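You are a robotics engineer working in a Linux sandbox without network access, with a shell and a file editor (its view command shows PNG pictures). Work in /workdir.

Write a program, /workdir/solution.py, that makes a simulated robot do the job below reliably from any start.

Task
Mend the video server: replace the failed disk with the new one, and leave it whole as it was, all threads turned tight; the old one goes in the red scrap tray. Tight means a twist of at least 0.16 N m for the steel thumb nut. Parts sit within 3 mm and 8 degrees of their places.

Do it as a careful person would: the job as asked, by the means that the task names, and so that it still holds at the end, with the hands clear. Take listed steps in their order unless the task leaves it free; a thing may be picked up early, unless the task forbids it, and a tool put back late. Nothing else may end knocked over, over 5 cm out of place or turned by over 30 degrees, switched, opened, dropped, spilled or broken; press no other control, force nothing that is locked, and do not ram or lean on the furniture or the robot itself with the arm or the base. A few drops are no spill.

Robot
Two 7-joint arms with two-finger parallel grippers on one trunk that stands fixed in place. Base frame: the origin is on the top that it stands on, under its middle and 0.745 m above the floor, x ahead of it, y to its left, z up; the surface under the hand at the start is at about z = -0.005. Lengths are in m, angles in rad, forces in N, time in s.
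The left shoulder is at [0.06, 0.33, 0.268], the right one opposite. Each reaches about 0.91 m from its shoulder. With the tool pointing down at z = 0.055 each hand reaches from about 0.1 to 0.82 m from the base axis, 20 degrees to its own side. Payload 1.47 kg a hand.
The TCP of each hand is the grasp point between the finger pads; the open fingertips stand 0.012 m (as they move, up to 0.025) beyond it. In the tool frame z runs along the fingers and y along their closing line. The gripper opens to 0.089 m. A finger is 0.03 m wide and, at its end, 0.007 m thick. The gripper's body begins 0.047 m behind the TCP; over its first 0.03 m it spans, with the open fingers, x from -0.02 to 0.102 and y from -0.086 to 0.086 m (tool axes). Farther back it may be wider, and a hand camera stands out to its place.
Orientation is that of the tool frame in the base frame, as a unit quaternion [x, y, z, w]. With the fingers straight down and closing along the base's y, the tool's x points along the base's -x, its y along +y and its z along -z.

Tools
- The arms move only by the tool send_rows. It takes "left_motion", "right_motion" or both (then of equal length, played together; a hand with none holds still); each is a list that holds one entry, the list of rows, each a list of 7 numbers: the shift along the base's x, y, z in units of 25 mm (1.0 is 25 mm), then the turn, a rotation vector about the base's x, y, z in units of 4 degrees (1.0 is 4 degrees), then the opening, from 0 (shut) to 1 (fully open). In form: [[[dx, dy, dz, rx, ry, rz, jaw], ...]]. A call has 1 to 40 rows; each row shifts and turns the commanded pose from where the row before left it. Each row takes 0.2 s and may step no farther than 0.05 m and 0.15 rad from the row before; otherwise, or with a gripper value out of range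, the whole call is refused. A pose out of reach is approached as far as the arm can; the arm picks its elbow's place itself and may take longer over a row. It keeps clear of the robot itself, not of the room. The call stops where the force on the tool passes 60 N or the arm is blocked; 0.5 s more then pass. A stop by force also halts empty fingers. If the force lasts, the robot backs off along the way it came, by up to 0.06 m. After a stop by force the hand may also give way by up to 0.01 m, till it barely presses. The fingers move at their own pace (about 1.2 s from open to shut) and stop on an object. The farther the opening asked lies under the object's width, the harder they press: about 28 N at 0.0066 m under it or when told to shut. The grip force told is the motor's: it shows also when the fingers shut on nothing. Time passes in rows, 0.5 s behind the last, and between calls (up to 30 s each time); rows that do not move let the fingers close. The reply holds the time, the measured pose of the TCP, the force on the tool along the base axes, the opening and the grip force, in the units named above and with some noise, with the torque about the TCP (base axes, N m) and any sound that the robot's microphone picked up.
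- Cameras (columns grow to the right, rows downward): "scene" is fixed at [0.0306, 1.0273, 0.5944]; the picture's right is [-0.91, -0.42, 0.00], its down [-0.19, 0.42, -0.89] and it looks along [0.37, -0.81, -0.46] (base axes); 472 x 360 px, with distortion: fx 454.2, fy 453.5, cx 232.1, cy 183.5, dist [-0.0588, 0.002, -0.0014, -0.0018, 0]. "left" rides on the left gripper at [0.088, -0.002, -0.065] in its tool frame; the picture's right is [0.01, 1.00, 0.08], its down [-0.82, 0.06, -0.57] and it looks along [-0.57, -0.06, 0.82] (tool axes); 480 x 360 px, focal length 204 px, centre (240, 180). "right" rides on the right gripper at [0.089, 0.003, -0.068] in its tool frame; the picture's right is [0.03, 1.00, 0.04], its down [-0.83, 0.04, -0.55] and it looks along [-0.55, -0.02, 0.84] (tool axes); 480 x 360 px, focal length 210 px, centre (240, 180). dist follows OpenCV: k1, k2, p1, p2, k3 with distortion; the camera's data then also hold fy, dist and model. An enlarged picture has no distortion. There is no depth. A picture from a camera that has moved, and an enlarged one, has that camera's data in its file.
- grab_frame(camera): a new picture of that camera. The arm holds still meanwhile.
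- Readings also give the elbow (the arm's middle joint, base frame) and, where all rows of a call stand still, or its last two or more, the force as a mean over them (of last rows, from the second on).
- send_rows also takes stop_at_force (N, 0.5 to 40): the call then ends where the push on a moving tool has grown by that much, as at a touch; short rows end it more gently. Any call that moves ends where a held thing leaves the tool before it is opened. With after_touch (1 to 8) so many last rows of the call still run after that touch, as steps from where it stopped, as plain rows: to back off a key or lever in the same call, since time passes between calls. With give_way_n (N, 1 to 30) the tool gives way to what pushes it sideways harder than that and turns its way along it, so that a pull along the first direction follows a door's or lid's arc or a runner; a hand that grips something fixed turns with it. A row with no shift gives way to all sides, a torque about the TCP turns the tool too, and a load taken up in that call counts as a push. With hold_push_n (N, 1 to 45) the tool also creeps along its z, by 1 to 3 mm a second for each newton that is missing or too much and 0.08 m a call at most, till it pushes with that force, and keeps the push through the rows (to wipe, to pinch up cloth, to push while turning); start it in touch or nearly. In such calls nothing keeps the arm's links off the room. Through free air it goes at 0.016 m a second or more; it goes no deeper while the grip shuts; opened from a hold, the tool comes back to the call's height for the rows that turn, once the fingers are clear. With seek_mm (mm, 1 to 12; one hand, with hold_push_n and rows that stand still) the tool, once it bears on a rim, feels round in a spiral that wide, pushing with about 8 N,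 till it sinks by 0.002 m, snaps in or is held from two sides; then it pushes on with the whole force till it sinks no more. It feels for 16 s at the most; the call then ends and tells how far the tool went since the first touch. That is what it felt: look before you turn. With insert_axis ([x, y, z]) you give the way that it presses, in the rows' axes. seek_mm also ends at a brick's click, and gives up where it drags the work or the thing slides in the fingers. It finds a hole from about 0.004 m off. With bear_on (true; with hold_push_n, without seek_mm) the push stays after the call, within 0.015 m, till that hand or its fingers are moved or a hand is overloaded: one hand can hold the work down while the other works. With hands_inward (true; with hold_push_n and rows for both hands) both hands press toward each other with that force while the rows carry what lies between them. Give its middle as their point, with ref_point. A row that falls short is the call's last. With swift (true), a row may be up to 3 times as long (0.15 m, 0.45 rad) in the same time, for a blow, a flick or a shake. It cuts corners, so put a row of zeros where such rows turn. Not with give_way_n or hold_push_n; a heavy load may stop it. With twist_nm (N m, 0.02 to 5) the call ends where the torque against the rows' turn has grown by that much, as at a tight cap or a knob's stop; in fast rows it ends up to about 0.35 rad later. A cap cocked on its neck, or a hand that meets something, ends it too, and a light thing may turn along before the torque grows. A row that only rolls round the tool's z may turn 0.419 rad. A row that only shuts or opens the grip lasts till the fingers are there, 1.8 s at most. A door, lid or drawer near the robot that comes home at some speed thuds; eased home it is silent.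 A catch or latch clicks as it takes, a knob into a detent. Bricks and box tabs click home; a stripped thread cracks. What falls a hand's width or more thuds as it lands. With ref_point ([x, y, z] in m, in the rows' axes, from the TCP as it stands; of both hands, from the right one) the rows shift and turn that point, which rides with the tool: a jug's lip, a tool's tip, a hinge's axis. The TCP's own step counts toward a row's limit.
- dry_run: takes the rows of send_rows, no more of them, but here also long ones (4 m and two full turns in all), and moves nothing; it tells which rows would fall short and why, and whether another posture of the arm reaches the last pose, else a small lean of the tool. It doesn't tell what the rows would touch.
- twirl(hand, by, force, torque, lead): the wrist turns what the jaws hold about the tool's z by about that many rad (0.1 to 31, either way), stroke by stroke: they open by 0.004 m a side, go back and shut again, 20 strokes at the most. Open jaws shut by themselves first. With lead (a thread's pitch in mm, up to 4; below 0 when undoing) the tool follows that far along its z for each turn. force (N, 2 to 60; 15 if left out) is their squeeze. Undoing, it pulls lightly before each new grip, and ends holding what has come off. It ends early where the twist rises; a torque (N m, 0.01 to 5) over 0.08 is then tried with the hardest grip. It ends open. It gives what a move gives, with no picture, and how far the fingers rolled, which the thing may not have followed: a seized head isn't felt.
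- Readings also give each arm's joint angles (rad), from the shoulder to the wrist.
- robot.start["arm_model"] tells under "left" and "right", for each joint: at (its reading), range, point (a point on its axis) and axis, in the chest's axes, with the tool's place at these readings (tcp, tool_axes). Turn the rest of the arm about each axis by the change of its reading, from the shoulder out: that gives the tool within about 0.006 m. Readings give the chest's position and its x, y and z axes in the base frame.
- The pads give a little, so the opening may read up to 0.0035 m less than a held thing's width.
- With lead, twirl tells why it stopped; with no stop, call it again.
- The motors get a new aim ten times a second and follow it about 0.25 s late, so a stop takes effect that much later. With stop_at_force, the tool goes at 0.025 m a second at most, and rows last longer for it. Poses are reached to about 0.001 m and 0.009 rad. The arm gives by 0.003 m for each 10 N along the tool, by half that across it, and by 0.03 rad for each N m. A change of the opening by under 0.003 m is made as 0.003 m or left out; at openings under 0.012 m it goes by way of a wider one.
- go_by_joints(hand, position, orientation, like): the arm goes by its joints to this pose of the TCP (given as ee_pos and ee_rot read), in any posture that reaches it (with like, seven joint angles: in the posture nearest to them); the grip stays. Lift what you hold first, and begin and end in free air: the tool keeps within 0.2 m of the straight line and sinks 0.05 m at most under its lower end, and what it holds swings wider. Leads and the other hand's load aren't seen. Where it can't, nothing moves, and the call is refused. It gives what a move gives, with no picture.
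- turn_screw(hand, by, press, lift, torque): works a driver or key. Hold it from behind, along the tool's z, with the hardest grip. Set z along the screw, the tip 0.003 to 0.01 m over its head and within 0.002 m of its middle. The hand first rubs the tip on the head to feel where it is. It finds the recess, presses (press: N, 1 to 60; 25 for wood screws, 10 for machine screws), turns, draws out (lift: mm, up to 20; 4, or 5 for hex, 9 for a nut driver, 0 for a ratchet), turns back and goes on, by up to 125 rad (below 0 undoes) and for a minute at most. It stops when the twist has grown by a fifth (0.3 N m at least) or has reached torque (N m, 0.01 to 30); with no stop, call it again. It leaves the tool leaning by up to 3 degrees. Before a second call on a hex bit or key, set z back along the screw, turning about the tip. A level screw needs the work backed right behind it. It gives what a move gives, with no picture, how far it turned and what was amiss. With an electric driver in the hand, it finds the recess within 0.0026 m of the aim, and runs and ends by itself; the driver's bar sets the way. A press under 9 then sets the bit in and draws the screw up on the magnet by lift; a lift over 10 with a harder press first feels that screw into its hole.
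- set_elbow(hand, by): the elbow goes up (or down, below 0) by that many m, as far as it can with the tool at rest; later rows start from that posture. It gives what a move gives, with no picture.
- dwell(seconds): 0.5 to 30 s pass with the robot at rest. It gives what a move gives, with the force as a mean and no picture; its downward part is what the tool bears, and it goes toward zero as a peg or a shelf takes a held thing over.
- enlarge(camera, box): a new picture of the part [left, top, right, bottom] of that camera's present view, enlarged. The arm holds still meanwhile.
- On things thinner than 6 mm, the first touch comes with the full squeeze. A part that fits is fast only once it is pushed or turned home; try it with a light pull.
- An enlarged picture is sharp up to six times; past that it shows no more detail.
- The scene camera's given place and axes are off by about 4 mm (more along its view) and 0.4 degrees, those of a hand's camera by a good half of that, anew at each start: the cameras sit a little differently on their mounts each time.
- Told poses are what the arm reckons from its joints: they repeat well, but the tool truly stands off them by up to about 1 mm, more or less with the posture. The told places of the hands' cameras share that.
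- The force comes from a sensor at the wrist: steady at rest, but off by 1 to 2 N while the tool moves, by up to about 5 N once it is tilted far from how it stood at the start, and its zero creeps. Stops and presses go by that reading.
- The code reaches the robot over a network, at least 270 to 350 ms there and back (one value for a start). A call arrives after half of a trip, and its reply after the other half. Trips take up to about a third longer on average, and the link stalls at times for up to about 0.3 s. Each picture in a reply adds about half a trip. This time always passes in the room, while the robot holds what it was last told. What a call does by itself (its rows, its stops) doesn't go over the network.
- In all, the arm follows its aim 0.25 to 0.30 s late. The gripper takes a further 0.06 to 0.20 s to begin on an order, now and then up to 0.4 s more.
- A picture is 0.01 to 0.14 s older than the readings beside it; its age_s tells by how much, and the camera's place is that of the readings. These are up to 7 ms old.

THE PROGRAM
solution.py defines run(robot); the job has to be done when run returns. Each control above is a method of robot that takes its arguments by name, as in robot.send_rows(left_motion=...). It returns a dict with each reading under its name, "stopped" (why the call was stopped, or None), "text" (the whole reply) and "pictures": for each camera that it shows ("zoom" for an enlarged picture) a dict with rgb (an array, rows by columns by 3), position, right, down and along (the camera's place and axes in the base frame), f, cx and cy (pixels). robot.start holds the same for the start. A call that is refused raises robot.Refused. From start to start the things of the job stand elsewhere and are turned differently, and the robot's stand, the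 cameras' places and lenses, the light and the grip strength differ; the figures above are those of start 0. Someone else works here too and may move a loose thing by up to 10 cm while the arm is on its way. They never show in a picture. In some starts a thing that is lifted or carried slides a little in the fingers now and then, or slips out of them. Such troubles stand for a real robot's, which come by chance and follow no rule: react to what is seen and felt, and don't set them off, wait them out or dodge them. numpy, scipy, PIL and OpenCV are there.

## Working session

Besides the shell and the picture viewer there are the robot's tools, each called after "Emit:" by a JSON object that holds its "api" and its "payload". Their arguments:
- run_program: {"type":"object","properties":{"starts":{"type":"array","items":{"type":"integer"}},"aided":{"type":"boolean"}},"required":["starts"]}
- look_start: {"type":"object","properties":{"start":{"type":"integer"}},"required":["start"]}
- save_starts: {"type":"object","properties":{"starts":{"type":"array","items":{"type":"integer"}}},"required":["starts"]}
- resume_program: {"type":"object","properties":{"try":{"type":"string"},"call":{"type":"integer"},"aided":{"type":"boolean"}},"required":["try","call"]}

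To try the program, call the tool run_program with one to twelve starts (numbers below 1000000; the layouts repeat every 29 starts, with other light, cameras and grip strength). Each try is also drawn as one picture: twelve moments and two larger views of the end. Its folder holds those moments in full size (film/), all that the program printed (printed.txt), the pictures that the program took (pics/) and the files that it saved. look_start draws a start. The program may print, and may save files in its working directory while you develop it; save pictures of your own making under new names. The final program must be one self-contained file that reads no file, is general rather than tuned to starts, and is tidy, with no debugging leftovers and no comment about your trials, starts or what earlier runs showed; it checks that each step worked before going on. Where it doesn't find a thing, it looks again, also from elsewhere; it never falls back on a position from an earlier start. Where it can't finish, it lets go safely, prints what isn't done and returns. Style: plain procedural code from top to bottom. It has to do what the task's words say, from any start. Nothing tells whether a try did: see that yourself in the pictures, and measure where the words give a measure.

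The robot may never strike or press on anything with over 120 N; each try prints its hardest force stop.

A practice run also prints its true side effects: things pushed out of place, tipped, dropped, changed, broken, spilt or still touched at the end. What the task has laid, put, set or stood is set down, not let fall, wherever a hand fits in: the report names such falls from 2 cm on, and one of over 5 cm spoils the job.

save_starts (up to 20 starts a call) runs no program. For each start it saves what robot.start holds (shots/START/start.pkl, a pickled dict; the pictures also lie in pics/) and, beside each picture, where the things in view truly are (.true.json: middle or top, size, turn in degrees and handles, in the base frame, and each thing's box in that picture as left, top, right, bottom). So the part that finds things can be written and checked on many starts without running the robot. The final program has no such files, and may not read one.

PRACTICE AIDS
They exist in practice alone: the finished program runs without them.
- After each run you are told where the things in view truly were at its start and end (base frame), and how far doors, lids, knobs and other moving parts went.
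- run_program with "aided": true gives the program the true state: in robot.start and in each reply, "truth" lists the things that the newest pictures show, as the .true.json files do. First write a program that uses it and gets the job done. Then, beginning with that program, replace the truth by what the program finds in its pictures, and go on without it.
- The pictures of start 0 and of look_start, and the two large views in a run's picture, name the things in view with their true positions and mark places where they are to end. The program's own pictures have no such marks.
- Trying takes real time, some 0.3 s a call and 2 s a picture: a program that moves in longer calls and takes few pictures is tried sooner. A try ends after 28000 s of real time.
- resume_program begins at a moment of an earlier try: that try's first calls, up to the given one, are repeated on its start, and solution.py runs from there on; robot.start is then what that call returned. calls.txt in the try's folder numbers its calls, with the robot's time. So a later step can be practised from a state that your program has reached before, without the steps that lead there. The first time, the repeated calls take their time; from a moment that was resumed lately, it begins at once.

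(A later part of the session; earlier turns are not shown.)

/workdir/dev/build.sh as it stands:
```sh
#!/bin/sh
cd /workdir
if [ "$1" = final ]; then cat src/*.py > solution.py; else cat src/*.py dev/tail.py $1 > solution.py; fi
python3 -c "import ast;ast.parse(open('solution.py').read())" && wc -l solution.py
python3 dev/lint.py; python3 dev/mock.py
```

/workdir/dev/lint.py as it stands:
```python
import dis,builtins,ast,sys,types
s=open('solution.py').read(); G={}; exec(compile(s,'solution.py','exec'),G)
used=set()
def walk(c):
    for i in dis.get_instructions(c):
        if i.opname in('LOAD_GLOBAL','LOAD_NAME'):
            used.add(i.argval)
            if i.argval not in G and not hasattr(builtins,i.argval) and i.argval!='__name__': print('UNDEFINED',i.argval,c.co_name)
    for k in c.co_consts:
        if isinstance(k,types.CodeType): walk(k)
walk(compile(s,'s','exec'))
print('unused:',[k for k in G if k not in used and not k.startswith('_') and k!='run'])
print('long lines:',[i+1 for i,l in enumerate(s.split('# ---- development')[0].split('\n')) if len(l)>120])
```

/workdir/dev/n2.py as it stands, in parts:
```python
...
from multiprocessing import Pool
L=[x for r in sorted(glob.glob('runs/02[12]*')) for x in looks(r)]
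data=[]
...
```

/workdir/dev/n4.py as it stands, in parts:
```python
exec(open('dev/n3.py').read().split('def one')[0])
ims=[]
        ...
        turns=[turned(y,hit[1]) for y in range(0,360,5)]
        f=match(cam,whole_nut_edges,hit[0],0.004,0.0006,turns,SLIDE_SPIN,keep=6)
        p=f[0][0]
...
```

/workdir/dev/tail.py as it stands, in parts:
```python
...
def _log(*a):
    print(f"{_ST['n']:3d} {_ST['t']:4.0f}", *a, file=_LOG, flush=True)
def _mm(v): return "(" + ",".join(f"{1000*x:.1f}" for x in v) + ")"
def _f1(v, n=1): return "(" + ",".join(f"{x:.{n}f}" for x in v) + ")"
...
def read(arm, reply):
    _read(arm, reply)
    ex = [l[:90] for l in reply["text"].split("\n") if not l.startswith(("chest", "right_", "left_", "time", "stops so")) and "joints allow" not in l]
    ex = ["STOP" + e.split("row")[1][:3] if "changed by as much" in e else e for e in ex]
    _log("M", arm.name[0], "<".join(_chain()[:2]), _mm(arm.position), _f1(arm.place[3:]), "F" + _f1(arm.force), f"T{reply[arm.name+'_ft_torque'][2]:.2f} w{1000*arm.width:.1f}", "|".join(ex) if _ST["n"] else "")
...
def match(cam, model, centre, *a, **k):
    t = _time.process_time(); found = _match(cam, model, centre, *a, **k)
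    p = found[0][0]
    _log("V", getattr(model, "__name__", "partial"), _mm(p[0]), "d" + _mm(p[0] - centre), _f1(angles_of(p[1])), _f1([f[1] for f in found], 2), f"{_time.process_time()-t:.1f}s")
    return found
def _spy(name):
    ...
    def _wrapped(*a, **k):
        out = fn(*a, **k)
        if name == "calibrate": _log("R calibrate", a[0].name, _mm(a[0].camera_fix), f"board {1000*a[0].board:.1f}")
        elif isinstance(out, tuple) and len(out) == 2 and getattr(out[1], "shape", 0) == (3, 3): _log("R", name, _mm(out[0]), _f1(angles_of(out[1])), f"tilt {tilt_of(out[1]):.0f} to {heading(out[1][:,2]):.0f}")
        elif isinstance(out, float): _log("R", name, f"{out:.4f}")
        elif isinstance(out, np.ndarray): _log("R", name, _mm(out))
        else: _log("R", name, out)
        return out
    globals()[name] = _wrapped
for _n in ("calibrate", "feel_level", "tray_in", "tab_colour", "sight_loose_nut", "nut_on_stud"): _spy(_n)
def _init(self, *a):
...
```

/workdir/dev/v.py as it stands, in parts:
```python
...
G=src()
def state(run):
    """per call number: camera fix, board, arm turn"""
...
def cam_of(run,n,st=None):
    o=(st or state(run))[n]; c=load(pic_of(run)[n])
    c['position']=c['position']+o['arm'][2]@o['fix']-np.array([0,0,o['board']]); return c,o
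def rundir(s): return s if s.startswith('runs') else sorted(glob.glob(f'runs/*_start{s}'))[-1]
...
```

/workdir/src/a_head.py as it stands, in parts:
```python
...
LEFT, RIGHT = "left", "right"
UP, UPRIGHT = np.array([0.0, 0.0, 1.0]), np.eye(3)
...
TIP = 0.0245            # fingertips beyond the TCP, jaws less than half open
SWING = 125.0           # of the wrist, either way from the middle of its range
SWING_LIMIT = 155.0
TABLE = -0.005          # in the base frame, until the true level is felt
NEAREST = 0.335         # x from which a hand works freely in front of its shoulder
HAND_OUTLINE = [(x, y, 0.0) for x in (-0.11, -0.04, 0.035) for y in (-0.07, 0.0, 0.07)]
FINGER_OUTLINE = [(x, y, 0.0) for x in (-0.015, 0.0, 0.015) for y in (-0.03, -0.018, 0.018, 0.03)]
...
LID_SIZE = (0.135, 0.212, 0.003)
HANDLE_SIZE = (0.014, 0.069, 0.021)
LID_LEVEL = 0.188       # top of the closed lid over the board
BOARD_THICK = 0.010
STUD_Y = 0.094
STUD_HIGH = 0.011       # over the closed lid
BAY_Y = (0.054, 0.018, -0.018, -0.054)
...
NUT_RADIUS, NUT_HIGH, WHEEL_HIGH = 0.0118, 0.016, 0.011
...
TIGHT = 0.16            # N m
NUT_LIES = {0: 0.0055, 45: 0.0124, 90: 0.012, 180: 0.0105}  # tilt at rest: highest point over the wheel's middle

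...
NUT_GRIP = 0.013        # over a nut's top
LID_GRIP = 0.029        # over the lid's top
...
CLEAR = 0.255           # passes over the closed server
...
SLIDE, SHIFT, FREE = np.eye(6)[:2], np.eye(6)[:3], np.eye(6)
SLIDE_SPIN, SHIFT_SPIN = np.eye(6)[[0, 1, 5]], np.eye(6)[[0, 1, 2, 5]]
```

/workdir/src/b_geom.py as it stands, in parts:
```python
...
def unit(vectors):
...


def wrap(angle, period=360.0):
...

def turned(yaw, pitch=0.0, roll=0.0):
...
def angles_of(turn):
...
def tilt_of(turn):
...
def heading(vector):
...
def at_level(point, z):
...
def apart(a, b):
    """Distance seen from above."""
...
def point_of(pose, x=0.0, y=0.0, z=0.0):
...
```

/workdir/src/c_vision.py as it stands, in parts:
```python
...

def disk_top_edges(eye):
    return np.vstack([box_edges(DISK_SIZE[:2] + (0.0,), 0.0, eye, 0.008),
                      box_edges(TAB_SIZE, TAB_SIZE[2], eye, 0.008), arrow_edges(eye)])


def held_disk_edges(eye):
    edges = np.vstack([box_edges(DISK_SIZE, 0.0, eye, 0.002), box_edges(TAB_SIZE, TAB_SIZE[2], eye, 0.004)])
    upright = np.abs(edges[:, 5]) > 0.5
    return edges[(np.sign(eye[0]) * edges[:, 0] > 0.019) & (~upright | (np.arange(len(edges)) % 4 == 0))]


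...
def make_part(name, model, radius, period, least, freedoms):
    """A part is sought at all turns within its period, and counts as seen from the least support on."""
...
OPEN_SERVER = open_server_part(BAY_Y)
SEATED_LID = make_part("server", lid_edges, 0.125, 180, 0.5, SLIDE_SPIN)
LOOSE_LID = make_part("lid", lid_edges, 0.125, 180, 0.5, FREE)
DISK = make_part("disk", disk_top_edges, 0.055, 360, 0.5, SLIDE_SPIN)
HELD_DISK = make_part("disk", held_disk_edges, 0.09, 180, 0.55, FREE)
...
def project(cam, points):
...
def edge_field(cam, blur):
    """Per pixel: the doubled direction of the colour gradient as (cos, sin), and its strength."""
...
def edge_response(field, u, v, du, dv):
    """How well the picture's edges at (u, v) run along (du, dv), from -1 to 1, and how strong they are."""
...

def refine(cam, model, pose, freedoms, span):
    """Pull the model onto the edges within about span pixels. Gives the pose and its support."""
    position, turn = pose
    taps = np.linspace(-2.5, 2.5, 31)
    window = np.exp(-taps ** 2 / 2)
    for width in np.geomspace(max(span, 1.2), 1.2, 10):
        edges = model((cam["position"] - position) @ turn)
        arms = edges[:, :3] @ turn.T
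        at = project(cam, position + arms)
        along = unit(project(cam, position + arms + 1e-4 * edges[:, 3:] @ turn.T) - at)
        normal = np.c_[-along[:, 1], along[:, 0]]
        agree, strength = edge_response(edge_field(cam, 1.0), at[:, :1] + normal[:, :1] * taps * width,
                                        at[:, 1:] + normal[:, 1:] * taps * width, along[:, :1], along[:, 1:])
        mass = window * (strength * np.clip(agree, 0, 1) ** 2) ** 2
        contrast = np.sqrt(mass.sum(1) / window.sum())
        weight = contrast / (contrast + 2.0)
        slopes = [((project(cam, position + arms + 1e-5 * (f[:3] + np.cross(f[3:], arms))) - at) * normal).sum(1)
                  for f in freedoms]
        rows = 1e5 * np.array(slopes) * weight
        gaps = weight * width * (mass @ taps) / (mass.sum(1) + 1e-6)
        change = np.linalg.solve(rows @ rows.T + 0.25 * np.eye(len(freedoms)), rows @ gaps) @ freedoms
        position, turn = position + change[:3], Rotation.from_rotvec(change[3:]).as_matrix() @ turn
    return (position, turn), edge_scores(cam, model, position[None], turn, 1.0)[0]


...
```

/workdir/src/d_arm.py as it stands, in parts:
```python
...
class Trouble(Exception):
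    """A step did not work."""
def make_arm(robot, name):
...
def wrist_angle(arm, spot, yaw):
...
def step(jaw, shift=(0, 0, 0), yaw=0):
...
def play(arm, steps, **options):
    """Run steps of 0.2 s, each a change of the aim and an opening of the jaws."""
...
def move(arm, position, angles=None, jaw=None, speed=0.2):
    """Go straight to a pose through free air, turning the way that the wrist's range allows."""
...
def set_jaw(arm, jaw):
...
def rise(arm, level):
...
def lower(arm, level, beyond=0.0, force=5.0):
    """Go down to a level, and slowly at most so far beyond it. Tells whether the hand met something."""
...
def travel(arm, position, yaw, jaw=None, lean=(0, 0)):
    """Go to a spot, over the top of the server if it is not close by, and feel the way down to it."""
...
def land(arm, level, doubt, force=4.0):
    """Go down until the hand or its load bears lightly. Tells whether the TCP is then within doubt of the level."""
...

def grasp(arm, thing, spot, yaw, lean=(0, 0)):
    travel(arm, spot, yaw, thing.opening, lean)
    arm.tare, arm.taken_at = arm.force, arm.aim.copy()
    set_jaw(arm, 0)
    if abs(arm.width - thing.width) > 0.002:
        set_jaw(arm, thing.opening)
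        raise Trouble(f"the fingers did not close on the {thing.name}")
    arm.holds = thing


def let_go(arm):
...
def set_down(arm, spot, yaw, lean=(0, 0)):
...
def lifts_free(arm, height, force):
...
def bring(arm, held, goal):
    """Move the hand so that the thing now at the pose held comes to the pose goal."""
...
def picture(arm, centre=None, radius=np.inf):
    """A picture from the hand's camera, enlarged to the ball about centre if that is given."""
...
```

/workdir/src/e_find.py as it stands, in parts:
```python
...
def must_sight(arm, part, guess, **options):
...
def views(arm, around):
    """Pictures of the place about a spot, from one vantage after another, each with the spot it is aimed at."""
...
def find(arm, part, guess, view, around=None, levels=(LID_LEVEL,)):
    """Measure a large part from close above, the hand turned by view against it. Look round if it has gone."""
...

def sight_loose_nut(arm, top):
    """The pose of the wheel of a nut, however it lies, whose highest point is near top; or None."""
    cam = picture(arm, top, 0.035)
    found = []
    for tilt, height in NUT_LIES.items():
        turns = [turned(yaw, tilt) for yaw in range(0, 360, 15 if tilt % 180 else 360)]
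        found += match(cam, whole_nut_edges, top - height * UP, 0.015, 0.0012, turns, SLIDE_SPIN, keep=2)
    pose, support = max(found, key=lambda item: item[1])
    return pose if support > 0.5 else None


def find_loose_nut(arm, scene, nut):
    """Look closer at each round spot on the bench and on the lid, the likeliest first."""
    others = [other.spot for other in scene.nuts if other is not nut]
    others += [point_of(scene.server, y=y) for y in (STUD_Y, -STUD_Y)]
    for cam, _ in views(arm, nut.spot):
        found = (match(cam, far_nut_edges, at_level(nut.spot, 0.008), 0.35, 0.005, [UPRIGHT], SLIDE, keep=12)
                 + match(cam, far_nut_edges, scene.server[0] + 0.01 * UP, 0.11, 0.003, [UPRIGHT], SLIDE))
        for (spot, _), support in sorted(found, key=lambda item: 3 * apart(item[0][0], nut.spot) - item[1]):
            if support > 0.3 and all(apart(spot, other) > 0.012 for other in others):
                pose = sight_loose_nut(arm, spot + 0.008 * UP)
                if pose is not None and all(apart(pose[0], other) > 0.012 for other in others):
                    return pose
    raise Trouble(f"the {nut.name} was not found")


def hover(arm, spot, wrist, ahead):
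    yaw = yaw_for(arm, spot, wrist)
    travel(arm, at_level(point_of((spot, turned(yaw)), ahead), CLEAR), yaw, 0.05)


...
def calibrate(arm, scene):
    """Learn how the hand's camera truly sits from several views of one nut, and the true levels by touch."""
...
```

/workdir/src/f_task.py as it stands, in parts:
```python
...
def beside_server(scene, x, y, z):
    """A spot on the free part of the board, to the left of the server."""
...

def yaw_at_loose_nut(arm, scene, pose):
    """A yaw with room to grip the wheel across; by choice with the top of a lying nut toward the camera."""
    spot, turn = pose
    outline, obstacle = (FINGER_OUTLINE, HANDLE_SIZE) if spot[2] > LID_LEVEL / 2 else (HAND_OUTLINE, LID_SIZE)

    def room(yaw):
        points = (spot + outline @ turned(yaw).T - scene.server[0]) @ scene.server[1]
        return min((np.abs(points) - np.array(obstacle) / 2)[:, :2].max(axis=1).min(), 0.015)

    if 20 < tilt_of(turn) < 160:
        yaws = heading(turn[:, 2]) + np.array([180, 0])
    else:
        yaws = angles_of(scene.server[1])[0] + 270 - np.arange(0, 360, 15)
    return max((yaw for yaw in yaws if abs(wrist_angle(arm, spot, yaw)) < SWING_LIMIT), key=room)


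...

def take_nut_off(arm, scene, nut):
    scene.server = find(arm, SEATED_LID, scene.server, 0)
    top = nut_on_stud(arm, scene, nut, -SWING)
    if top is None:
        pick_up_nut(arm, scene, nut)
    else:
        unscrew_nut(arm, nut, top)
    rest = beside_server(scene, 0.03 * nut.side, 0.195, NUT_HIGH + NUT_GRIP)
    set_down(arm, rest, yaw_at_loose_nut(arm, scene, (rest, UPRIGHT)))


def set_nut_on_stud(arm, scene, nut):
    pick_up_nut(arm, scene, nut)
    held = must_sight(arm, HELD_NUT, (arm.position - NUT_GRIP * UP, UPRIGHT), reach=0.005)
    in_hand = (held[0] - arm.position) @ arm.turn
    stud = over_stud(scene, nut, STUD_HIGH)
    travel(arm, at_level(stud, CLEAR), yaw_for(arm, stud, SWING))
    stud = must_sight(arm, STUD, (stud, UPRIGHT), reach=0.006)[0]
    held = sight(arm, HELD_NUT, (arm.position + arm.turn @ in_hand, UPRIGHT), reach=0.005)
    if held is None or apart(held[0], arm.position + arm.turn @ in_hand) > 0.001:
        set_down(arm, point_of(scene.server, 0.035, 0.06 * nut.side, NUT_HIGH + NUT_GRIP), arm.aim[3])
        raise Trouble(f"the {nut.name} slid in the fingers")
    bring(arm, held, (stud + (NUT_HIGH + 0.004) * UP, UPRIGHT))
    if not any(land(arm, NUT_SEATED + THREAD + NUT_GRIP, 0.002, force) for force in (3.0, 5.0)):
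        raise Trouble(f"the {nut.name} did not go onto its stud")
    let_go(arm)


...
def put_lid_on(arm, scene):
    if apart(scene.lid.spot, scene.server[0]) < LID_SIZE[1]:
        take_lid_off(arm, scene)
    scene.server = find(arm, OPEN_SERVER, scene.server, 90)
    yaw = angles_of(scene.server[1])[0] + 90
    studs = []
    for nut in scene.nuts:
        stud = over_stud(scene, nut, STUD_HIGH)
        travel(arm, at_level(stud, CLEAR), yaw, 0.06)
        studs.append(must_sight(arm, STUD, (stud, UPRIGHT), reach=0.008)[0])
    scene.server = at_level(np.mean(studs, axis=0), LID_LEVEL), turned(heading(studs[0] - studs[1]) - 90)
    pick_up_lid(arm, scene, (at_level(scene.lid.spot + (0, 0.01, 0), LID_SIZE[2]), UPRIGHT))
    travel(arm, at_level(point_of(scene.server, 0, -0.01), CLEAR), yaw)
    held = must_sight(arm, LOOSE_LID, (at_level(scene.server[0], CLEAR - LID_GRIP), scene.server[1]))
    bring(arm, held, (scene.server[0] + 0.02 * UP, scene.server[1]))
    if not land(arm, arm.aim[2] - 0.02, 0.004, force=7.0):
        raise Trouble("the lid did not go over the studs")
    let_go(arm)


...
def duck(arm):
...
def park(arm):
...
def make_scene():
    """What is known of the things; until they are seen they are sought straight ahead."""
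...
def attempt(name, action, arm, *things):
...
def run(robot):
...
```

View /workdir/dev/s.png

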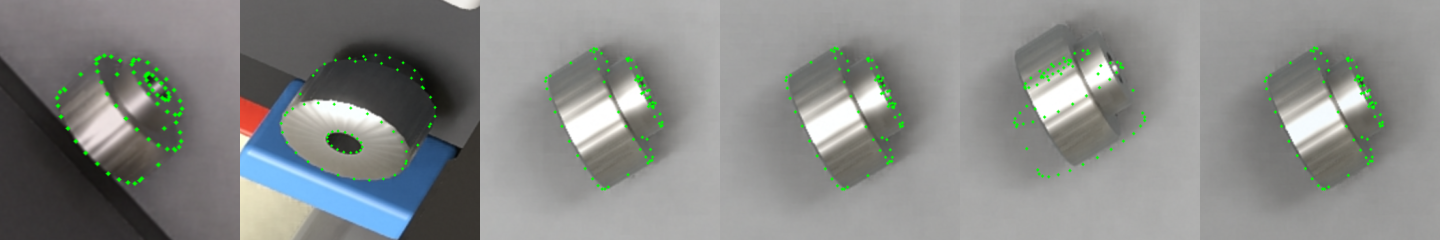

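```bash
cd /workdir && cat > dev/w.py <<'E'
# true and false supports of all parts on logged pictures
import sys; sys.path.insert(0,'dev')
from v import *
import time,warnings,collections; warnings.simplefilter('ignore')
from multiprocessing import Pool
cv2.setNumThreads(1)
globals().update({k:v for k,v in G.items() if not k.startswith('__')})
def weakest(cam,model,pose,sat=2.0):
    position,turn=pose
    edges = model((cam["position"] - position) @ turn); arms = edges[:, :3] @ turn.T
    at = project(cam, position + arms)
    along = unit(project(cam, position + arms + 1e-4 * edges[:, 3:] @ turn.T) - at)
    agree,strength=edge_response(edge_field(cam,1.0),at[:,:1],at[:,1:],along[:,:1],along[:,1:])
    s=(agree*strength/(strength+sat))[:,0]
    a=np.radians(np.arange(0,180,15)); w=(along@np.array([np.cos(a),np.sin(a)]))**2
    return (s@w/w.sum(0)).min()
def one(run):
    st=state(run); out=[]
    callers={}
    for n,o in sorted(st.items()):
        for m,p,s,d in o['fits']:
            if m in('whole_nut_edges','far_nut_edges'): continue
            c,_=cam_of(run,n,st)
            far=np.linalg.norm(c['position']-p[0])
            if m=='partial':
                high=o['arm'][1][2]>0.38
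                model=partial(open_server_edges,bays=[BAY_Y[0]] if high else BAY_Y); name='open'+('-held' if high else '')
            else: model=G[m]; name=m[:-6]
            if name=='lid': name+='-held' if 0.21<p[0][2]<0.24 else '-board' if p[0][2]<0.05 else ''
            if name=='disk_top' and o['arm'][1][2]>0.33: name+='-far'
            fr={'nut_top':SHIFT,'stud':SLIDE,'bore':SLIDE,'held_disk':FREE,'lid-held':FREE,'lid-board':FREE}.get(name,SLIDE_SPIN)
            rad={'nut_top':0.0118,'stud':0.008,'bore':0.006}.get(name,0.06)
            sp=min(3.5*far/c['f'],rad/7)
            f=match(c,model,p[0],0.006 if rad<0.01 else 0.012 if rad<0.02 else 0.03,sp,[turned(a)@p[1] for a in ((0,) if rad<0.02 else (-3,0,3))],fr,keep=5)
            for q,sup in f:
                same=np.linalg.norm(q[0]-p[0])<(0.002 if rad<0.01 else 0.004) and s[0]>0.45
                out.append((name,same,sup,weakest(c,model,q),weakest(c,model,q,1.0),run[14:],n))
    return out
with Pool(2) as P: R=sum(P.map(one,sorted(glob.glob(sys.argv[1]))),[])
for name in sorted({r[0] for r in R}):
    line=f'{name:14s}'
    for k in (2,3,4):
        best=collections.defaultdict(float)
        for r in R:
            if r[0]==name and r[1]: best[r[5:]]=max(best[r[5:]],r[k])
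        t=sorted(best.values()); f=sorted((r[k] for r in R if r[0]==name and not r[1]),reverse=True)
        line+=f' | T {np.array(t[:2])} {np.median(t):.2f} F {np.array(f[:3])}'
    print(line,len(t))
E
python3 dev/w.py 'runs/022*'
```

```text
bore           | T [0.89 0.9 ] 0.92 F [0.41 0.4  0.36] | T [0.87 0.89] 0.91 F [0.34 0.33 0.28] | T [0.91 0.92] 0.94 F [0.41 0.38 0.35] 17
closed_server  | T [0.6  0.62] 0.64 F [0.4  0.39 0.38] | T [0.47 0.51] 0.56 F [0.24 0.23 0.23] | T [0.51 0.55] 0.60 F [0.29 0.29 0.28] 12
disk_top       | T [0.71 0.73] 0.75 F [0.45 0.35 0.31] | T [0.71 0.71] 0.72 F [0.41 0.14 0.14] | T [0.74 0.74] 0.75 F [0.48 0.16 0.14] 6
disk_top-far   | T [0.53 0.6 ] 0.61 F [0.35 0.35 0.34] | T [0.32 0.34] 0.43 F [0.26 0.14 0.13] | T [0.35 0.37] 0.46 F [0.3  0.16 0.15] 6
held_disk      | T [0.8 0.8] 0.81 F [0.75 0.73 0.7 ] | T [0.77 0.77] 0.79 F [0.65 0.6  0.52] | T [0.82 0.83] 0.83 F [0.7  0.64 0.57] 6
lid            | T [0.51 0.52] 0.61 F [0.47 0.46 0.46] | T [0.38 0.39] 0.45 F [0.36 0.34 0.32] | T [0.41 0.44] 0.49 F [0.41 0.39 0.38] 33
lid-board      | T [0.61 0.61] 0.65 F [0.42 0.41 0.4 ] | T [0.53 0.56] 0.59 F [0.25 0.24 0.24] | T [0.6  0.64] 0.68 F [0.29 0.28 0.27] 11
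lid-held       | T [0.47 0.48] 0.50 F [0.4  0.38 0.38] | T [0.29 0.3 ] 0.31 F [0.18 0.17 0.17] | T [0.31 0.32] 0.33 F [0.2  0.19 0.18] 11
nut_top        | T [0.67 0.68] 0.77 F [0.46 0.41 0.4 ] | T [0.6  0.61] 0.74 F [0.45 0.36 0.35] | T [0.65 0.65] 0.81 F [0.49 0.41 0.41] 88
open           | T [0.61 0.62] 0.73 F [0.5  0.5  0.49] | T [0.59 0.61] 0.70 F [0.45 0.43 0.43] | T [0.66 0.67] 0.76 F [0.5  0.49 0.48] 29
open-held      | T [0.61 0.66] 0.67 F [0.54 0.49 0.49] | T [0.54 0.58] 0.62 F [0.52 0.47 0.46] | T [0.58 0.63] 0.67 F [0.56 0.5  0.5 ] 6
stud           | T [0.63 0.63] 0.71 F [0.4  0.38 0.37] | T [0.58 0.58] 0.68 F [0.33 0.33 0.32] | T [0.64 0.64] 0.75 F [0.37 0.36 0.36] 31
```

```bash
cd /workdir && grep " V lid" runs/022*/log.txt | sed 's/runs.022_start//; s/.log.txt//' | awk '{print $1,$2,$(NF-1)}' | tr '\n' ';' | cut -c1-2200; python3 dev/v.py 24:217,100,210 22:230
```

```text
19: 50 (0.50,0.34,0.25,0.23);19: 77 (0.52,0.32,0.29,0.26);19:104 310 (0.69,0.68,0.38,0.35);19:191 512 (0.71,0.71,0.50,0.36);19:198 536 (0.50,0.50,0.46,0.40);19:205 550 (0.67,0.58,0.41,0.29);19:255 715 (0.65,0.64,0.57,0.41);20: 48 (0.53,0.53,0.36,0.29);20: 74 (0.53,0.28,0.26,0.21);20:100 319 (0.68,0.43,0.40,0.37);20:186 520 (0.67,0.67,0.58,0.34);20:193 545 (0.60,0.37,0.32,0.14);20:200 560 (0.66,0.38,0.38,0.35);20:250 736 (0.64,0.64,0.47,0.36);21: 50 (0.57,0.57,0.37,0.24);21: 77 (0.57,0.57,0.36,0.29);21:104 307 (0.66,0.65,0.43,0.38);21:189 506 (0.61,0.42,0.29,0.26);21:197 531 (0.53,0.38,0.38,0.29);21:204 546 (0.62,0.61,0.60,0.35);21:226 609 (0.61,0.42,0.36,0.35);21:237 635 (0.63,0.62,0.62,0.34);21:248 661 (0.63,0.62,0.38,0.35);21:259 689 (0.67,0.63,0.63,0.37);22: 50 (0.51,0.34,0.23,0.21);22: 77 (0.53,0.51,0.33,0.26);22:104 312 (0.65,0.43,0.43,0.41);22:194 516 (0.62,0.61,0.45,0.34);22:201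 541 (0.58,0.25,0.25,0.23);22:217 578 (0.63,0.63,0.38,0.34);22:224 603 (0.53,0.32,0.31,0.31);22:231 618 (0.64,0.42,0.38,0.30);22:258 680 (0.60,0.60,0.39,0.37);22:307 847 (0.60,0.60,0.41,0.39);23: 52 (0.53,0.51,0.34,0.32);23: 81 (0.52,0.52,0.32,0.21);23:108 310 (0.66,0.46,0.40,0.39);23:199 514 (0.65,0.65,0.46,0.35);23:206 539 (0.58,0.58,0.37,0.36);23:213 553 (0.66,0.66,0.46,0.41);23:266 717 (0.63,0.62,0.47,0.39);24: 49 (0.58,0.58,0.34,0.27);24: 76 (0.58,0.58,0.36,0.30);24:101 302 (0.55,0.55,0.34,0.31);24:123 364 (0.66,0.65,0.37,0.34);24:210 565 (0.65,0.65,0.39,0.37);24:217 589 (0.48,0.48,0.47,0.36);24:229 621 (0.65,0.64,0.39,0.25);24:236 645 (0.48,0.48,0.41,0.37);24:248 676 (0.68,0.51,0.36,0.29);24:255 700 (0.50,0.49,0.49,0.27);24:267 733 (0.66,0.66,0.48,0.37);24:274 757 (0.47,0.34,0.34,0.34);24:286 790 (0.65,0.62,0.37,0.27);24:293 814 (0.48,0.48,0.42,0.36);Traceback (most recent call last):
  File "/workdir/dev/v.py", line 32, in <module>
    c,o=cam_of(run,n,st)
        ~~~~~~^^^^^^^^^^
  File "/workdir/dev/v.py", line 24, in cam_of
    o=(st or state(run))[n]; c=load(pic_of(run)[n])
                                    ~~~~~~~~~~~^^^
KeyError: 100
```

```bash
cd /workdir && python3 dev/v.py 24:217,210 19:50,104,205 20:193
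```

```text
(no output)
```

View /workdir/dev/s.png

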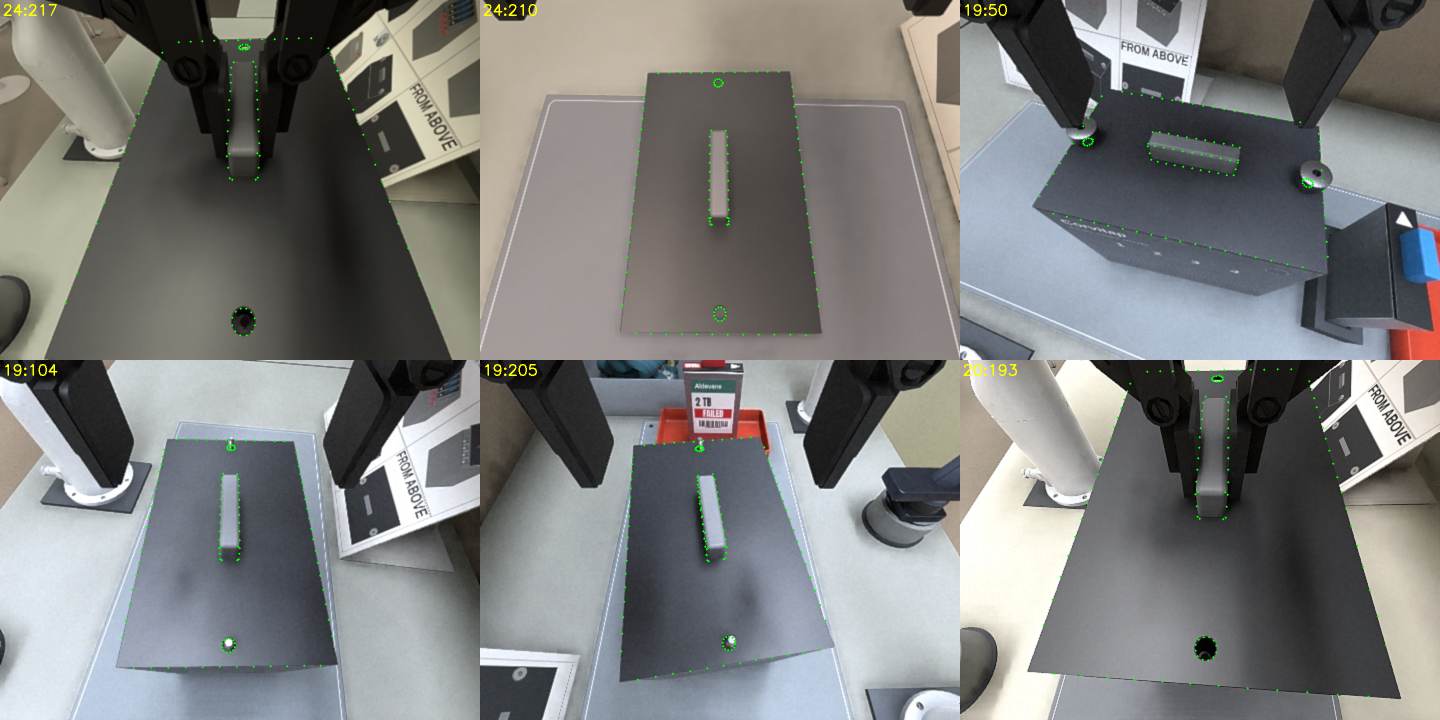

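```bash
cd /workdir && cat > dev/n5.py <<'E'
exec(open('dev/n3.py').read().split('def one')[0])
srv={}
for r in glob.glob('runs/02[12]*'):
    l=[x for x in open(r+'/log.txt') if 'TRUTH video' in x][0]; srv[r[9:]]=np.array(eval(l[l.index('['):l.index(']')+1]))
def one(d):
    run,n,top,hit,cam=d
    if hit is None and top[0]>srv[run][0]+0.2: return None
    found=[]
    for tilt, height in NUT_LIES.items():
        turns = [turned(yaw, tilt) for yaw in range(0, 360, 15 if tilt % 180 else 360)]
        found += match(cam, whole_nut_edges, top - 0.006 * UP, 0.018, 0.0012, turns, SHIFT_SPIN, keep=4)
    out=[(s,weakest(cam,whole_nut_edges,p,1.0),round(tilt_of(p[1])),p) for i,(p,s) in enumerate(found) if abs(p[0][2]-top[2]+0.006)<0.03]
    return run,n,hit,[max(out,key=lambda o:o[k]) for k in range(2)],np.linalg.norm(cam['position']-top),top-srv[run]
with Pool(2) as P: R=[r for r in P.map(one,data) if r]
for k in range(2):
    print('score',k)
    for close in (0,1):
      for tilt in (0,90,180):
        rs=[r for r in R if r[2] is not None and abs(r[2][1]-tilt)<20 and (r[4]<0.2)==close]
        v=sorted((round(float(r[3][k][k]),2),r[3][k][2]) for r in rs)
        dz=[1000*(r[3][k][3][0]-0.0025*r[3][k][3][1][:,2]-r[2][0])[2] for r in rs]
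        print(' ',close,tilt,len(v),v[:8],'dz',np.percentile(dz,[0,50,100]))
    print('  neg',sorted(((round(float(r[3][k][k]),2),r[3][k][2],r[0][5:],r[1],r[5].round(2).tolist()) for r in R if r[2] is None),reverse=True)[:8])
E
python3 dev/n5.py
```

```text
score 0
  0 0 25 [(0.6, 0), (0.66, 0), (0.69, 0), (0.7, 0), (0.7, 0), (0.72, 0), (0.72, 0), (0.73, 0)] dz [-20.26 -13.58   1.8 ]
  0 90 21 [(0.31, 45), (0.32, 45), (0.33, 45), (0.34, 45), (0.35, 45), (0.36, 90), (0.42, 90), (0.49, 90)] dz [-8.02  0.89 17.39]
  0 180 1 [(0.73, 180)] dz [4.54 4.54 4.54]
  1 0 14 [(0.58, 0), (0.58, 0), (0.6, 0), (0.61, 0), (0.61, 0), (0.61, 0), (0.62, 0), (0.64, 0)] dz [-1.01  0.07  1.84]
  1 90 9 [(0.48, 90), (0.48, 90), (0.49, 90), (0.49, 90), (0.49, 90), (0.51, 90), (0.52, 90), (0.52, 90)] dz [-0.02  0.11  0.57]
  1 180 1 [(0.52, 180)] dz [0.4 0.4 0.4]
  neg [(0.53, 90, '18', 170, [0.1, 0.01, 0.11]), (0.52, 90, '18', 167, [0.09, 0.08, 0.11]), (0.51, 90, '18', 138, [-0.0, 0.04, 0.11]), (0.5, 90, '18', 139, [0.1, 0.01, 0.11]), (0.49, 45, '7', 93, [-0.12, -0.06, 0.1]), (0.47, 45, '7', 96, [-0.33, -0.02, -0.09]), (0.46, 90, '7', 94, [-0.25, 0.39, -0.09]), (0.44, 90, '7', 78, [0.06, 0.09, 0.1])]
score 1
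  0 0 25 [(0.6, 0), (0.66, 0), (0.67, 0), (0.69, 0), (0.7, 0), (0.7, 0), (0.73, 0), (0.74, 0)] dz [-20.26 -13.58   1.8 ]
  0 90 21 [(0.29, 0), (0.31, 0), (0.31, 45), (0.32, 0), (0.32, 0), (0.36, 90), (0.44, 90), (0.49, 90)] dz [-8.02  4.05 17.39]
  0 180 1 [(0.76, 180)] dz [5.07 5.07 5.07]
  1 0 14 [(0.59, 0), (0.62, 0), (0.62, 0), (0.64, 0), (0.64, 0), (0.65, 0), (0.67, 0), (0.67, 0)] dz [-1.01  0.07  1.84]
  1 90 9 [(0.48, 90), (0.5, 90), (0.5, 90), (0.51, 90), (0.51, 90), (0.55, 90), (0.56, 90), (0.58, 90)] dz [-0.02  0.11  0.57]
  1 180 1 [(0.52, 180)] dz [0.4 0.4 0.4]
  neg [(0.44, 45, '11', 99, [-0.08, -0.1, 0.11]), (0.44, 45, '11', 81, [-0.08, -0.1, 0.11]), (0.38, 45, '11', 120, [-0.08, -0.1, 0.11]), (0.3, 45, '7', 89, [-0.06, -0.01, -0.09]), (0.27, 45, '7', 95, [-0.07, -0.12, -0.09]), (0.25, 45, '18', 138, [-0.0, 0.04, 0.11]), (0.24, 0, '11', 115, [0.01, 0.01, 0.11]), (0.23, 0, '11', 117, [0.01, 0.04, 0.11])]
```

```bash
cd /workdir && ls runs/018_start7 runs/018_start7/film; python3 - <<'E'
import cv2,glob,numpy as np
ims=[]
for r in ('018_start7','019_start9','019_start14'):
    f=sorted(glob.glob(f'runs/{r}/film/*'))[-1]; im=cv2.imread(f); print(f,im.shape); ims.append(cv2.resize(im,(480,360),interpolation=cv2.INTER_AREA))
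cv2.imwrite('dev/s.png',np.hstack(ims))
E
```

```text
runs/018_start7:
calls.txt
film
film.png
log.txt
pics
printed.txt
solution.py

runs/018_start7/film:
00_0s.png
01_23s.png
02_45s.png
03_58s.png
04_79s.png
05_102s.png
06_126s.png
07_163s.png
08_199s.png
09_224s.png
10_271s.png
11_304s.png
runs/018_start7/film/11_304s.png (400, 640, 3)
runs/019_start9/film/11_287s.png (400, 640, 3)
runs/019_start14/film/11_502s.png (400, 640, 3)
```

View /workdir/dev/s.png

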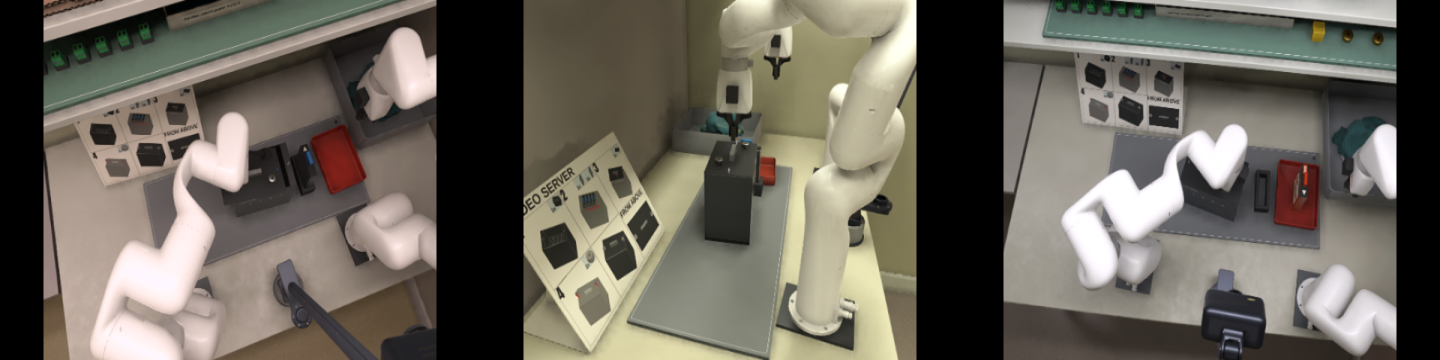

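```bash
cd /workdir && cp -r src old/src_v2 && python3 - <<'E'
import re
def sub(f,a,b):
    s=open(f).read(); assert s.count(a)==1,(f,a,s.count(a)); open(f,'w').write(s.replace(a,b))
def cut(f,a,z,b):
    s=open(f).read(); i=s.index(a); j=s.index(z,i); open(f,'w').write(s[:i]+b+s[j:])
H,C,D,E_,F='src/a_head.py','src/c_vision.py','src/d_arm.py','src/e_find.py','src/f_task.py'
cut(H,'HAND_OUTLINE','FINGER_OUTLINE','HAND_OUTLINE = [(x, y, 0.095) for x in (-0.11, -0.03, 0.05) for y in (-0.07, 0.0, 0.07)]\n')
sub(H,'BOARD_THICK = 0.010\n','BOARD_THICK = 0.010\nFREE_BEHIND = 0.21      # the bench is free this far behind the server\'s middle\n')
sub(H,'NUT_LIES = {0: 0.0055, 45: 0.0124, 90: 0.012, 180: 0.0105}  # tilt at rest: highest point over the wheel\'s middle','NUT_TILTS = (0, 45, 90, 180)    # at which it can come to rest')
sub(C,'''SEATED_LID = make_part("server", lid_edges, 0.125, 180, 0.5, SLIDE_SPIN)''','''SEATED_LID = make_part("server", lid_edges, 0.125, 180, 0.48, SLIDE_SPIN)''')
sub(C,'''DISK = make_part("disk", disk_top_edges, 0.055, 360, 0.5, SLIDE_SPIN)''','''HELD_LID = make_part("lid", lid_edges, 0.125, 180, 0.4, FREE)
DISK = make_part("disk", disk_top_edges, 0.055, 360, 0.47, SLIDE_SPIN)''')
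cut(C,'def refine(','        normal =','''def drawn(cam, model, pose):
    """A model's edge points as arms from its origin, with their places and directions in the picture."""
    position, turn = pose
    edges = model((cam["position"] - position) @ turn)
    arms = edges[:, :3] @ turn.T
    at = project(cam, position + arms)
    return arms, at, unit(project(cam, position + arms + 1e-4 * edges[:, 3:] @ turn.T) - at)


def weakest_support(cam, model, pose):
    """The support along the direction that has least of it; a straight edge alone gives none."""
    _, at, along = drawn(cam, model, pose)
    agree, strength = edge_response(edge_field(cam, 1.0), at[:, :1], at[:, 1:], along[:, :1], along[:, 1:])
    angles = np.radians(np.arange(0, 180, 15))
    shares = (along @ [np.cos(angles), np.sin(angles)]) ** 2
    return ((shares * agree * strength / (strength + 1.0)).sum(0) / shares.sum(0)).min()


def refine(cam, model, pose, freedoms, span):
    """Pull the model onto the edges within about span pixels. Gives the pose and its support."""
    position, turn = pose
    taps = np.linspace(-2.5, 2.5, 31)
    window = np.exp(-taps ** 2 / 2)
    for width in np.geomspace(max(span, 1.2), 1.2, 10):
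        arms, at, along = drawn(cam, model, (position, turn))
''')
sub(D,'def grasp(arm, thing, spot, yaw, lean=(0, 0)):','def grasp(arm, thing, spot, yaw, lean=(0, 0), slack=0.002):')
sub(D,'abs(arm.width - thing.width) > 0.002','abs(arm.width - thing.width) > slack')
cut(E_,'def sight_loose_nut','def hover','''def sight_loose_nut(arm, spot, freedoms):
    """The likeliest pose of the wheel of a nut near a spot, however it lies, and its support."""
    cam = picture(arm, spot, 0.04)
    found = []
    for tilt in NUT_TILTS:
        turns = [turned(yaw, tilt) for yaw in range(0, 360, 15 if tilt % 180 else 360)]
        found += match(cam, whole_nut_edges, spot, 0.018, 0.0012, turns, freedoms)
    return max(((pose, weakest_support(cam, whole_nut_edges, pose)) for pose, _ in found), key=lambda item: item[1])


def spot_loose_nut(arm, scene, nut, cam):
    """Enlarge the round spots that a wide view shows on the bench and on the lid. Gives the nut's pose or None."""
    taken = [other.spot for other in scene.nuts if other is not nut]
    taken += [point_of(scene.server, y=y) for y in (STUD_Y, -STUD_Y)]

    def possible(spot):
        offset = spot - scene.server[0]
        over_lid = all(np.abs(offset @ scene.server[1])[:2] < np.array(LID_SIZE[:2]) / 2)
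        return (over_lid == (spot[2] > LID_LEVEL) and offset[0] < FREE_BEHIND
                and all(apart(spot, other) > 0.012 for other in taken))

    spots = (match(cam, far_nut_edges, at_level(nut.spot, 0.008), 0.35, 0.005, [UPRIGHT], SLIDE, keep=20)
             + match(cam, far_nut_edges, scene.server[0] + 0.01 * UP, 0.11, 0.003, [UPRIGHT], SLIDE))
    best, most = None, 0.35
    for (spot, _), roundness in sorted(spots, key=lambda item: 3 * apart(item[0][0], nut.spot) - item[1]):
        if most < 0.5 and roundness > 0.25 and possible(spot):
            pose, support = sight_loose_nut(arm, spot, SLIDE_SPIN)
            if support > most and possible(pose[0]):
                best, most = pose, support
    return best


''')
cut(F,'def yaw_at_loose_nut','def take_nut_off','''def angles_at_nut(arm, scene, pose, blocked=()):
    """The yaw and pitch at which the hand has room at a loose nut; by choice with its top toward the camera."""
    offset = pose[0] - scene.server[0]
    outline, obstacle = (FINGER_OUTLINE, HANDLE_SIZE) if offset[2] > 0 else (HAND_OUTLINE, LID_SIZE)

    def merit(angles):
        points = offset + outline @ turned(*angles).T
        room = (np.abs(points @ scene.server[1]) - np.array(obstacle) / 2)[:, :2].max(axis=1).min()
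        tried = sum(abs(wrap(angles[0] - yaw)) < 40 for yaw in blocked)
        return min(room, FREE_BEHIND - points[:, 0].max(), 0.01) - 0.0001 * abs(angles[1]) - 0.02 * tried

    yaws = list(angles_of(scene.server[1])[0] + 270 - np.arange(0, 360, 15))
    if 20 < tilt_of(pose[1]) < 160:
        yaws = [heading(-pose[1][:, 2]), heading(pose[1][:, 2])] + yaws
    return max(((yaw, pitch) for yaw in yaws for pitch in (0, MOST_BACK)
                if abs(wrist_angle(arm, pose[0], yaw)) < SWING_LIMIT), key=merit)


def reach_loose_nut(arm, scene, nut):
    """Find the nut and bring the open fingers close over it. Gives its pose as seen from there."""
    blocked = []
    for cam, _ in views(arm, nut.spot):
        pose = spot_loose_nut(arm, scene, nut, cam)
        if pose is None:
            continue
        yaw, pitch = angles_at_nut(arm, scene, pose, blocked)
        spot = point_of((pose[0], turned(yaw, pitch)), z=TIP)
        travel(arm, at_level(spot, CLEAR), yaw, 0.05, (pitch, 0))
        if lower(arm, spot[2] + 0.03, force=3.0):
            blocked.append(yaw)
            continue
        pose, support = sight_loose_nut(arm, pose[0], SHIFT_SPIN)
        if support > 0.38:
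            return pose
    raise Trouble(f"the {nut.name} was not found within reach")


def pick_up_nut(arm, scene, nut):
    """Grip a loose nut upright. One that lies badly is first taken to the free board and tipped up in stages."""
    for _ in range(6):
        wheel, turn = reach_loose_nut(arm, scene, nut)
        ready = tilt_of(turn) < 20 and tilt_of(arm.turn) < 10
        yaw, lean = arm.aim[3], (arm.aim[4], 0)
        spot = point_of((wheel, arm.turn), 0 if ready else -0.006, 0, TIP - WHEEL_HIGH)
        travel(arm, at_level(spot, arm.aim[2]), yaw, nut.opening, lean)
        if not land(arm, spot[2] + 0.002, 0.009, force=3.0):
            raise Trouble(f"the fingers did not get down beside the {nut.name}")
        lift = NUT_HIGH + NUT_GRIP - TIP if ready else 0.002
        grasp(arm, nut, at_level(spot, arm.position[2] + lift), yaw, lean, 0.002 if ready else 0.009)
        if not lifts_free(arm, 0.009, 4.0):
            raise Trouble(f"the {nut.name} is not loose")
        if ready:
            return
        ahead, _, up = turn[:, 2] @ arm.turn
        pitch = np.clip(20 + wrap(heading((up, -ahead)) - 20), MOST_BACK, MOST_AHEAD)
        set_down(arm, beside_server(scene, 0, 0.3, TIP), 90, (pitch, 0))
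        rise(arm, CLEAR)
        move(arm, arm.aim[:3], (arm.aim[3], 0, 0))
    raise Trouble(f"the {nut.name} could not be stood upright")


''')
sub(H,'SWING_LIMIT = 155.0\n','SWING_LIMIT = 155.0\nMOST_BACK, MOST_AHEAD = -25.0, 70.0     # pitch of a hand near the bench: toward its camera, and away from it\n')
sub(F,'''    scene.server = find(arm, SEATED_LID, scene.server, 0)''','''    scene.server = find(arm, SEATED_LID, scene.server, 90)''')
sub(F,'yaw_at_loose_nut(arm, scene, (rest, UPRIGHT))','angles_at_nut(arm, scene, (rest, UPRIGHT))[0]')
cut(F,'    held = must_sight(arm, LOOSE_LID','    let_go(arm)','''    held = must_sight(arm, HELD_LID, (at_level(scene.server[0], CLEAR - LID_GRIP), scene.server[1]), reach=0.03)
    bring(arm, held, (scene.server[0] + 0.02 * UP, scene.server[1]))
    landed = land(arm, arm.aim[2] - 0.02, 0.004, force=7.0)
    if not landed and must_sight(arm, HELD_LID, scene.server)[0][2] > LID_LEVEL + 0.003:
        raise Trouble("the lid did not go over the studs")
''')
E
sed -i 's/"sight_loose_nut", "nut_on_stud"/"sight_loose_nut", "nut_on_stud", "angles_at_nut"/' dev/tail.py
python3 - <<'E'
s=open('/workdir/dev/tail.py').read()
s=s.replace('''        elif isinstance(out, tuple) and len(out) == 2 and getattr''','''        elif name == "sight_loose_nut": _log("R", name, _mm(out[0][0]), f"tilt {tilt_of(out[0][1]):.0f} to {heading(out[0][1][:,2]):.0f} s {out[1]:.2f}")
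        elif name == "angles_at_nut": _log("R", name, _f1(out))
        elif isinstance(out, tuple) and len(out) == 2 and getattr''')
open('/workdir/dev/tail.py','w').write(s)
E
sed -n 60,100p dev/mock.py; sh dev/build.sh dev/x4.py
```

```text
        return [((np.array(centre),turns[len(turns)//2]),0.1 if rob.bad() or ('nut_on_stud' in frames() and 'put_nut_on' in frames() and 'top' not in frames()['put_nut_on']) else 0.9+(0.05 if rob.bad(3) else 0))]
    def tab_colour(cam,disk):
        real['tab_colour'](cam,disk); F=frames()
        return -0.5 if any('new' in k or 'spare' in k for k in F) else 0.5
    def tray_in(cam,centre,*a,**k):
        real['tray_in'](cam,centre,*a,**k); return None if rob.bad() else (G['at_level'](centre,0.004),np.eye(3))
    G.update(match=match,tab_colour=tab_colour,tray_in=tray_in)
    o=io.StringIO()
    with contextlib.redirect_stdout(o):
        try: G['run'](rob)
        except Exception: print('CRASH',traceback.format_exc())
    if 'CRASH' in o.getvalue():
        print('seed',seed,open('log.txt').read()[-900:] if '_LOG' in G else o.getvalue()[-900:]); sys.exit(1)
    return f"{rob.n} calls {rob.t:.0f}s: "+o.getvalue().strip().split('\n')[-1][:100]
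print('mock:',once(0,0))
n=int(sys.argv[1]) if len(sys.argv)>1 else 6
for i in range(n): once(0.03*(1+i%4),i)
print('mock faults ok')
1217 solution.py
unused: []
long lines: []
mock: 63 calls 246s: pick: the left nut was not found within reach
mock faults ok
```

```bash
cd /workdir && sed -i 's/G.update(match=match,/G.update(weakest_support=lambda *a:real["weakest_support"](*a)*0+(0.1 if rob.bad() else 0.7),match=match,/' dev/mock.py && cat > dev/x4.py <<'E'

import random as _rnd
def _run(robot):
    _rnd.seed(int(robot.start["left_ee_pos"][0]*1e4))
    left, right, scene = make_arm(robot, LEFT), make_arm(robot, RIGHT), make_scene(); arm=left; nut=scene.nuts[0]
    duck(left); park(left); duck(right); park(right); calibrate(left,scene)
    if not attempt("off",take_nut_off,arm,scene,nut): return
    ks=[0,1,2,3]; _rnd.shuffle(ks)
    for k in ks+[4]:
        if not attempt("pick",pick_up_nut,arm,scene,nut): return
        rise(arm,CLEAR)
        if k in (0,1):
            travel(arm,point_of(scene.server,_rnd.uniform(-0.01,0.01),(0.06,-0.1)[k]+_rnd.uniform(-0.01,0.01),CLEAR-LID_LEVEL),270); arm.holds=None
            play(arm,[step(0.05,(0,0.024,0))]*4)
        elif k==2:
            travel(arm,beside_server(scene,_rnd.uniform(0,0.04),0.28,CLEAR),_rnd.uniform(70,200),lean=(_rnd.uniform(35,60),0))
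            lower(arm,0.12)
            arm.holds=None; set_jaw(arm,0.05)
        else:
            travel(arm,point_of(scene.server,_rnd.uniform(-0.03,0.03),(1 if k==3 else -1)*_rnd.uniform(0.1,0.11),0.055),270)
            arm.holds=None; set_jaw(arm,0.05)
        nut.spot=arm.position; _log("X DROP",k)
        rise(arm,CLEAR); move(arm, arm.aim[:3], (arm.aim[3], 0, 0))
        t=_ST["t"]; ok=attempt("recover",take_nut_off,arm,scene,nut); print(k,ok,round(_ST["t"]-t),end="; ")
        if not ok: return
E
sh dev/build.sh; sh dev/build.sh dev/x4.py
```

```text
1195 solution.py
unused: []
long lines: []
mock: 215 calls 546s: The server is mended.
mock faults ok
1220 solution.py
unused: []
long lines: []
mock: 193 calls 564s: 3 True 50; 0 True 50; 1 True 50; 2 True 47; 4 True 50;
mock faults ok
```

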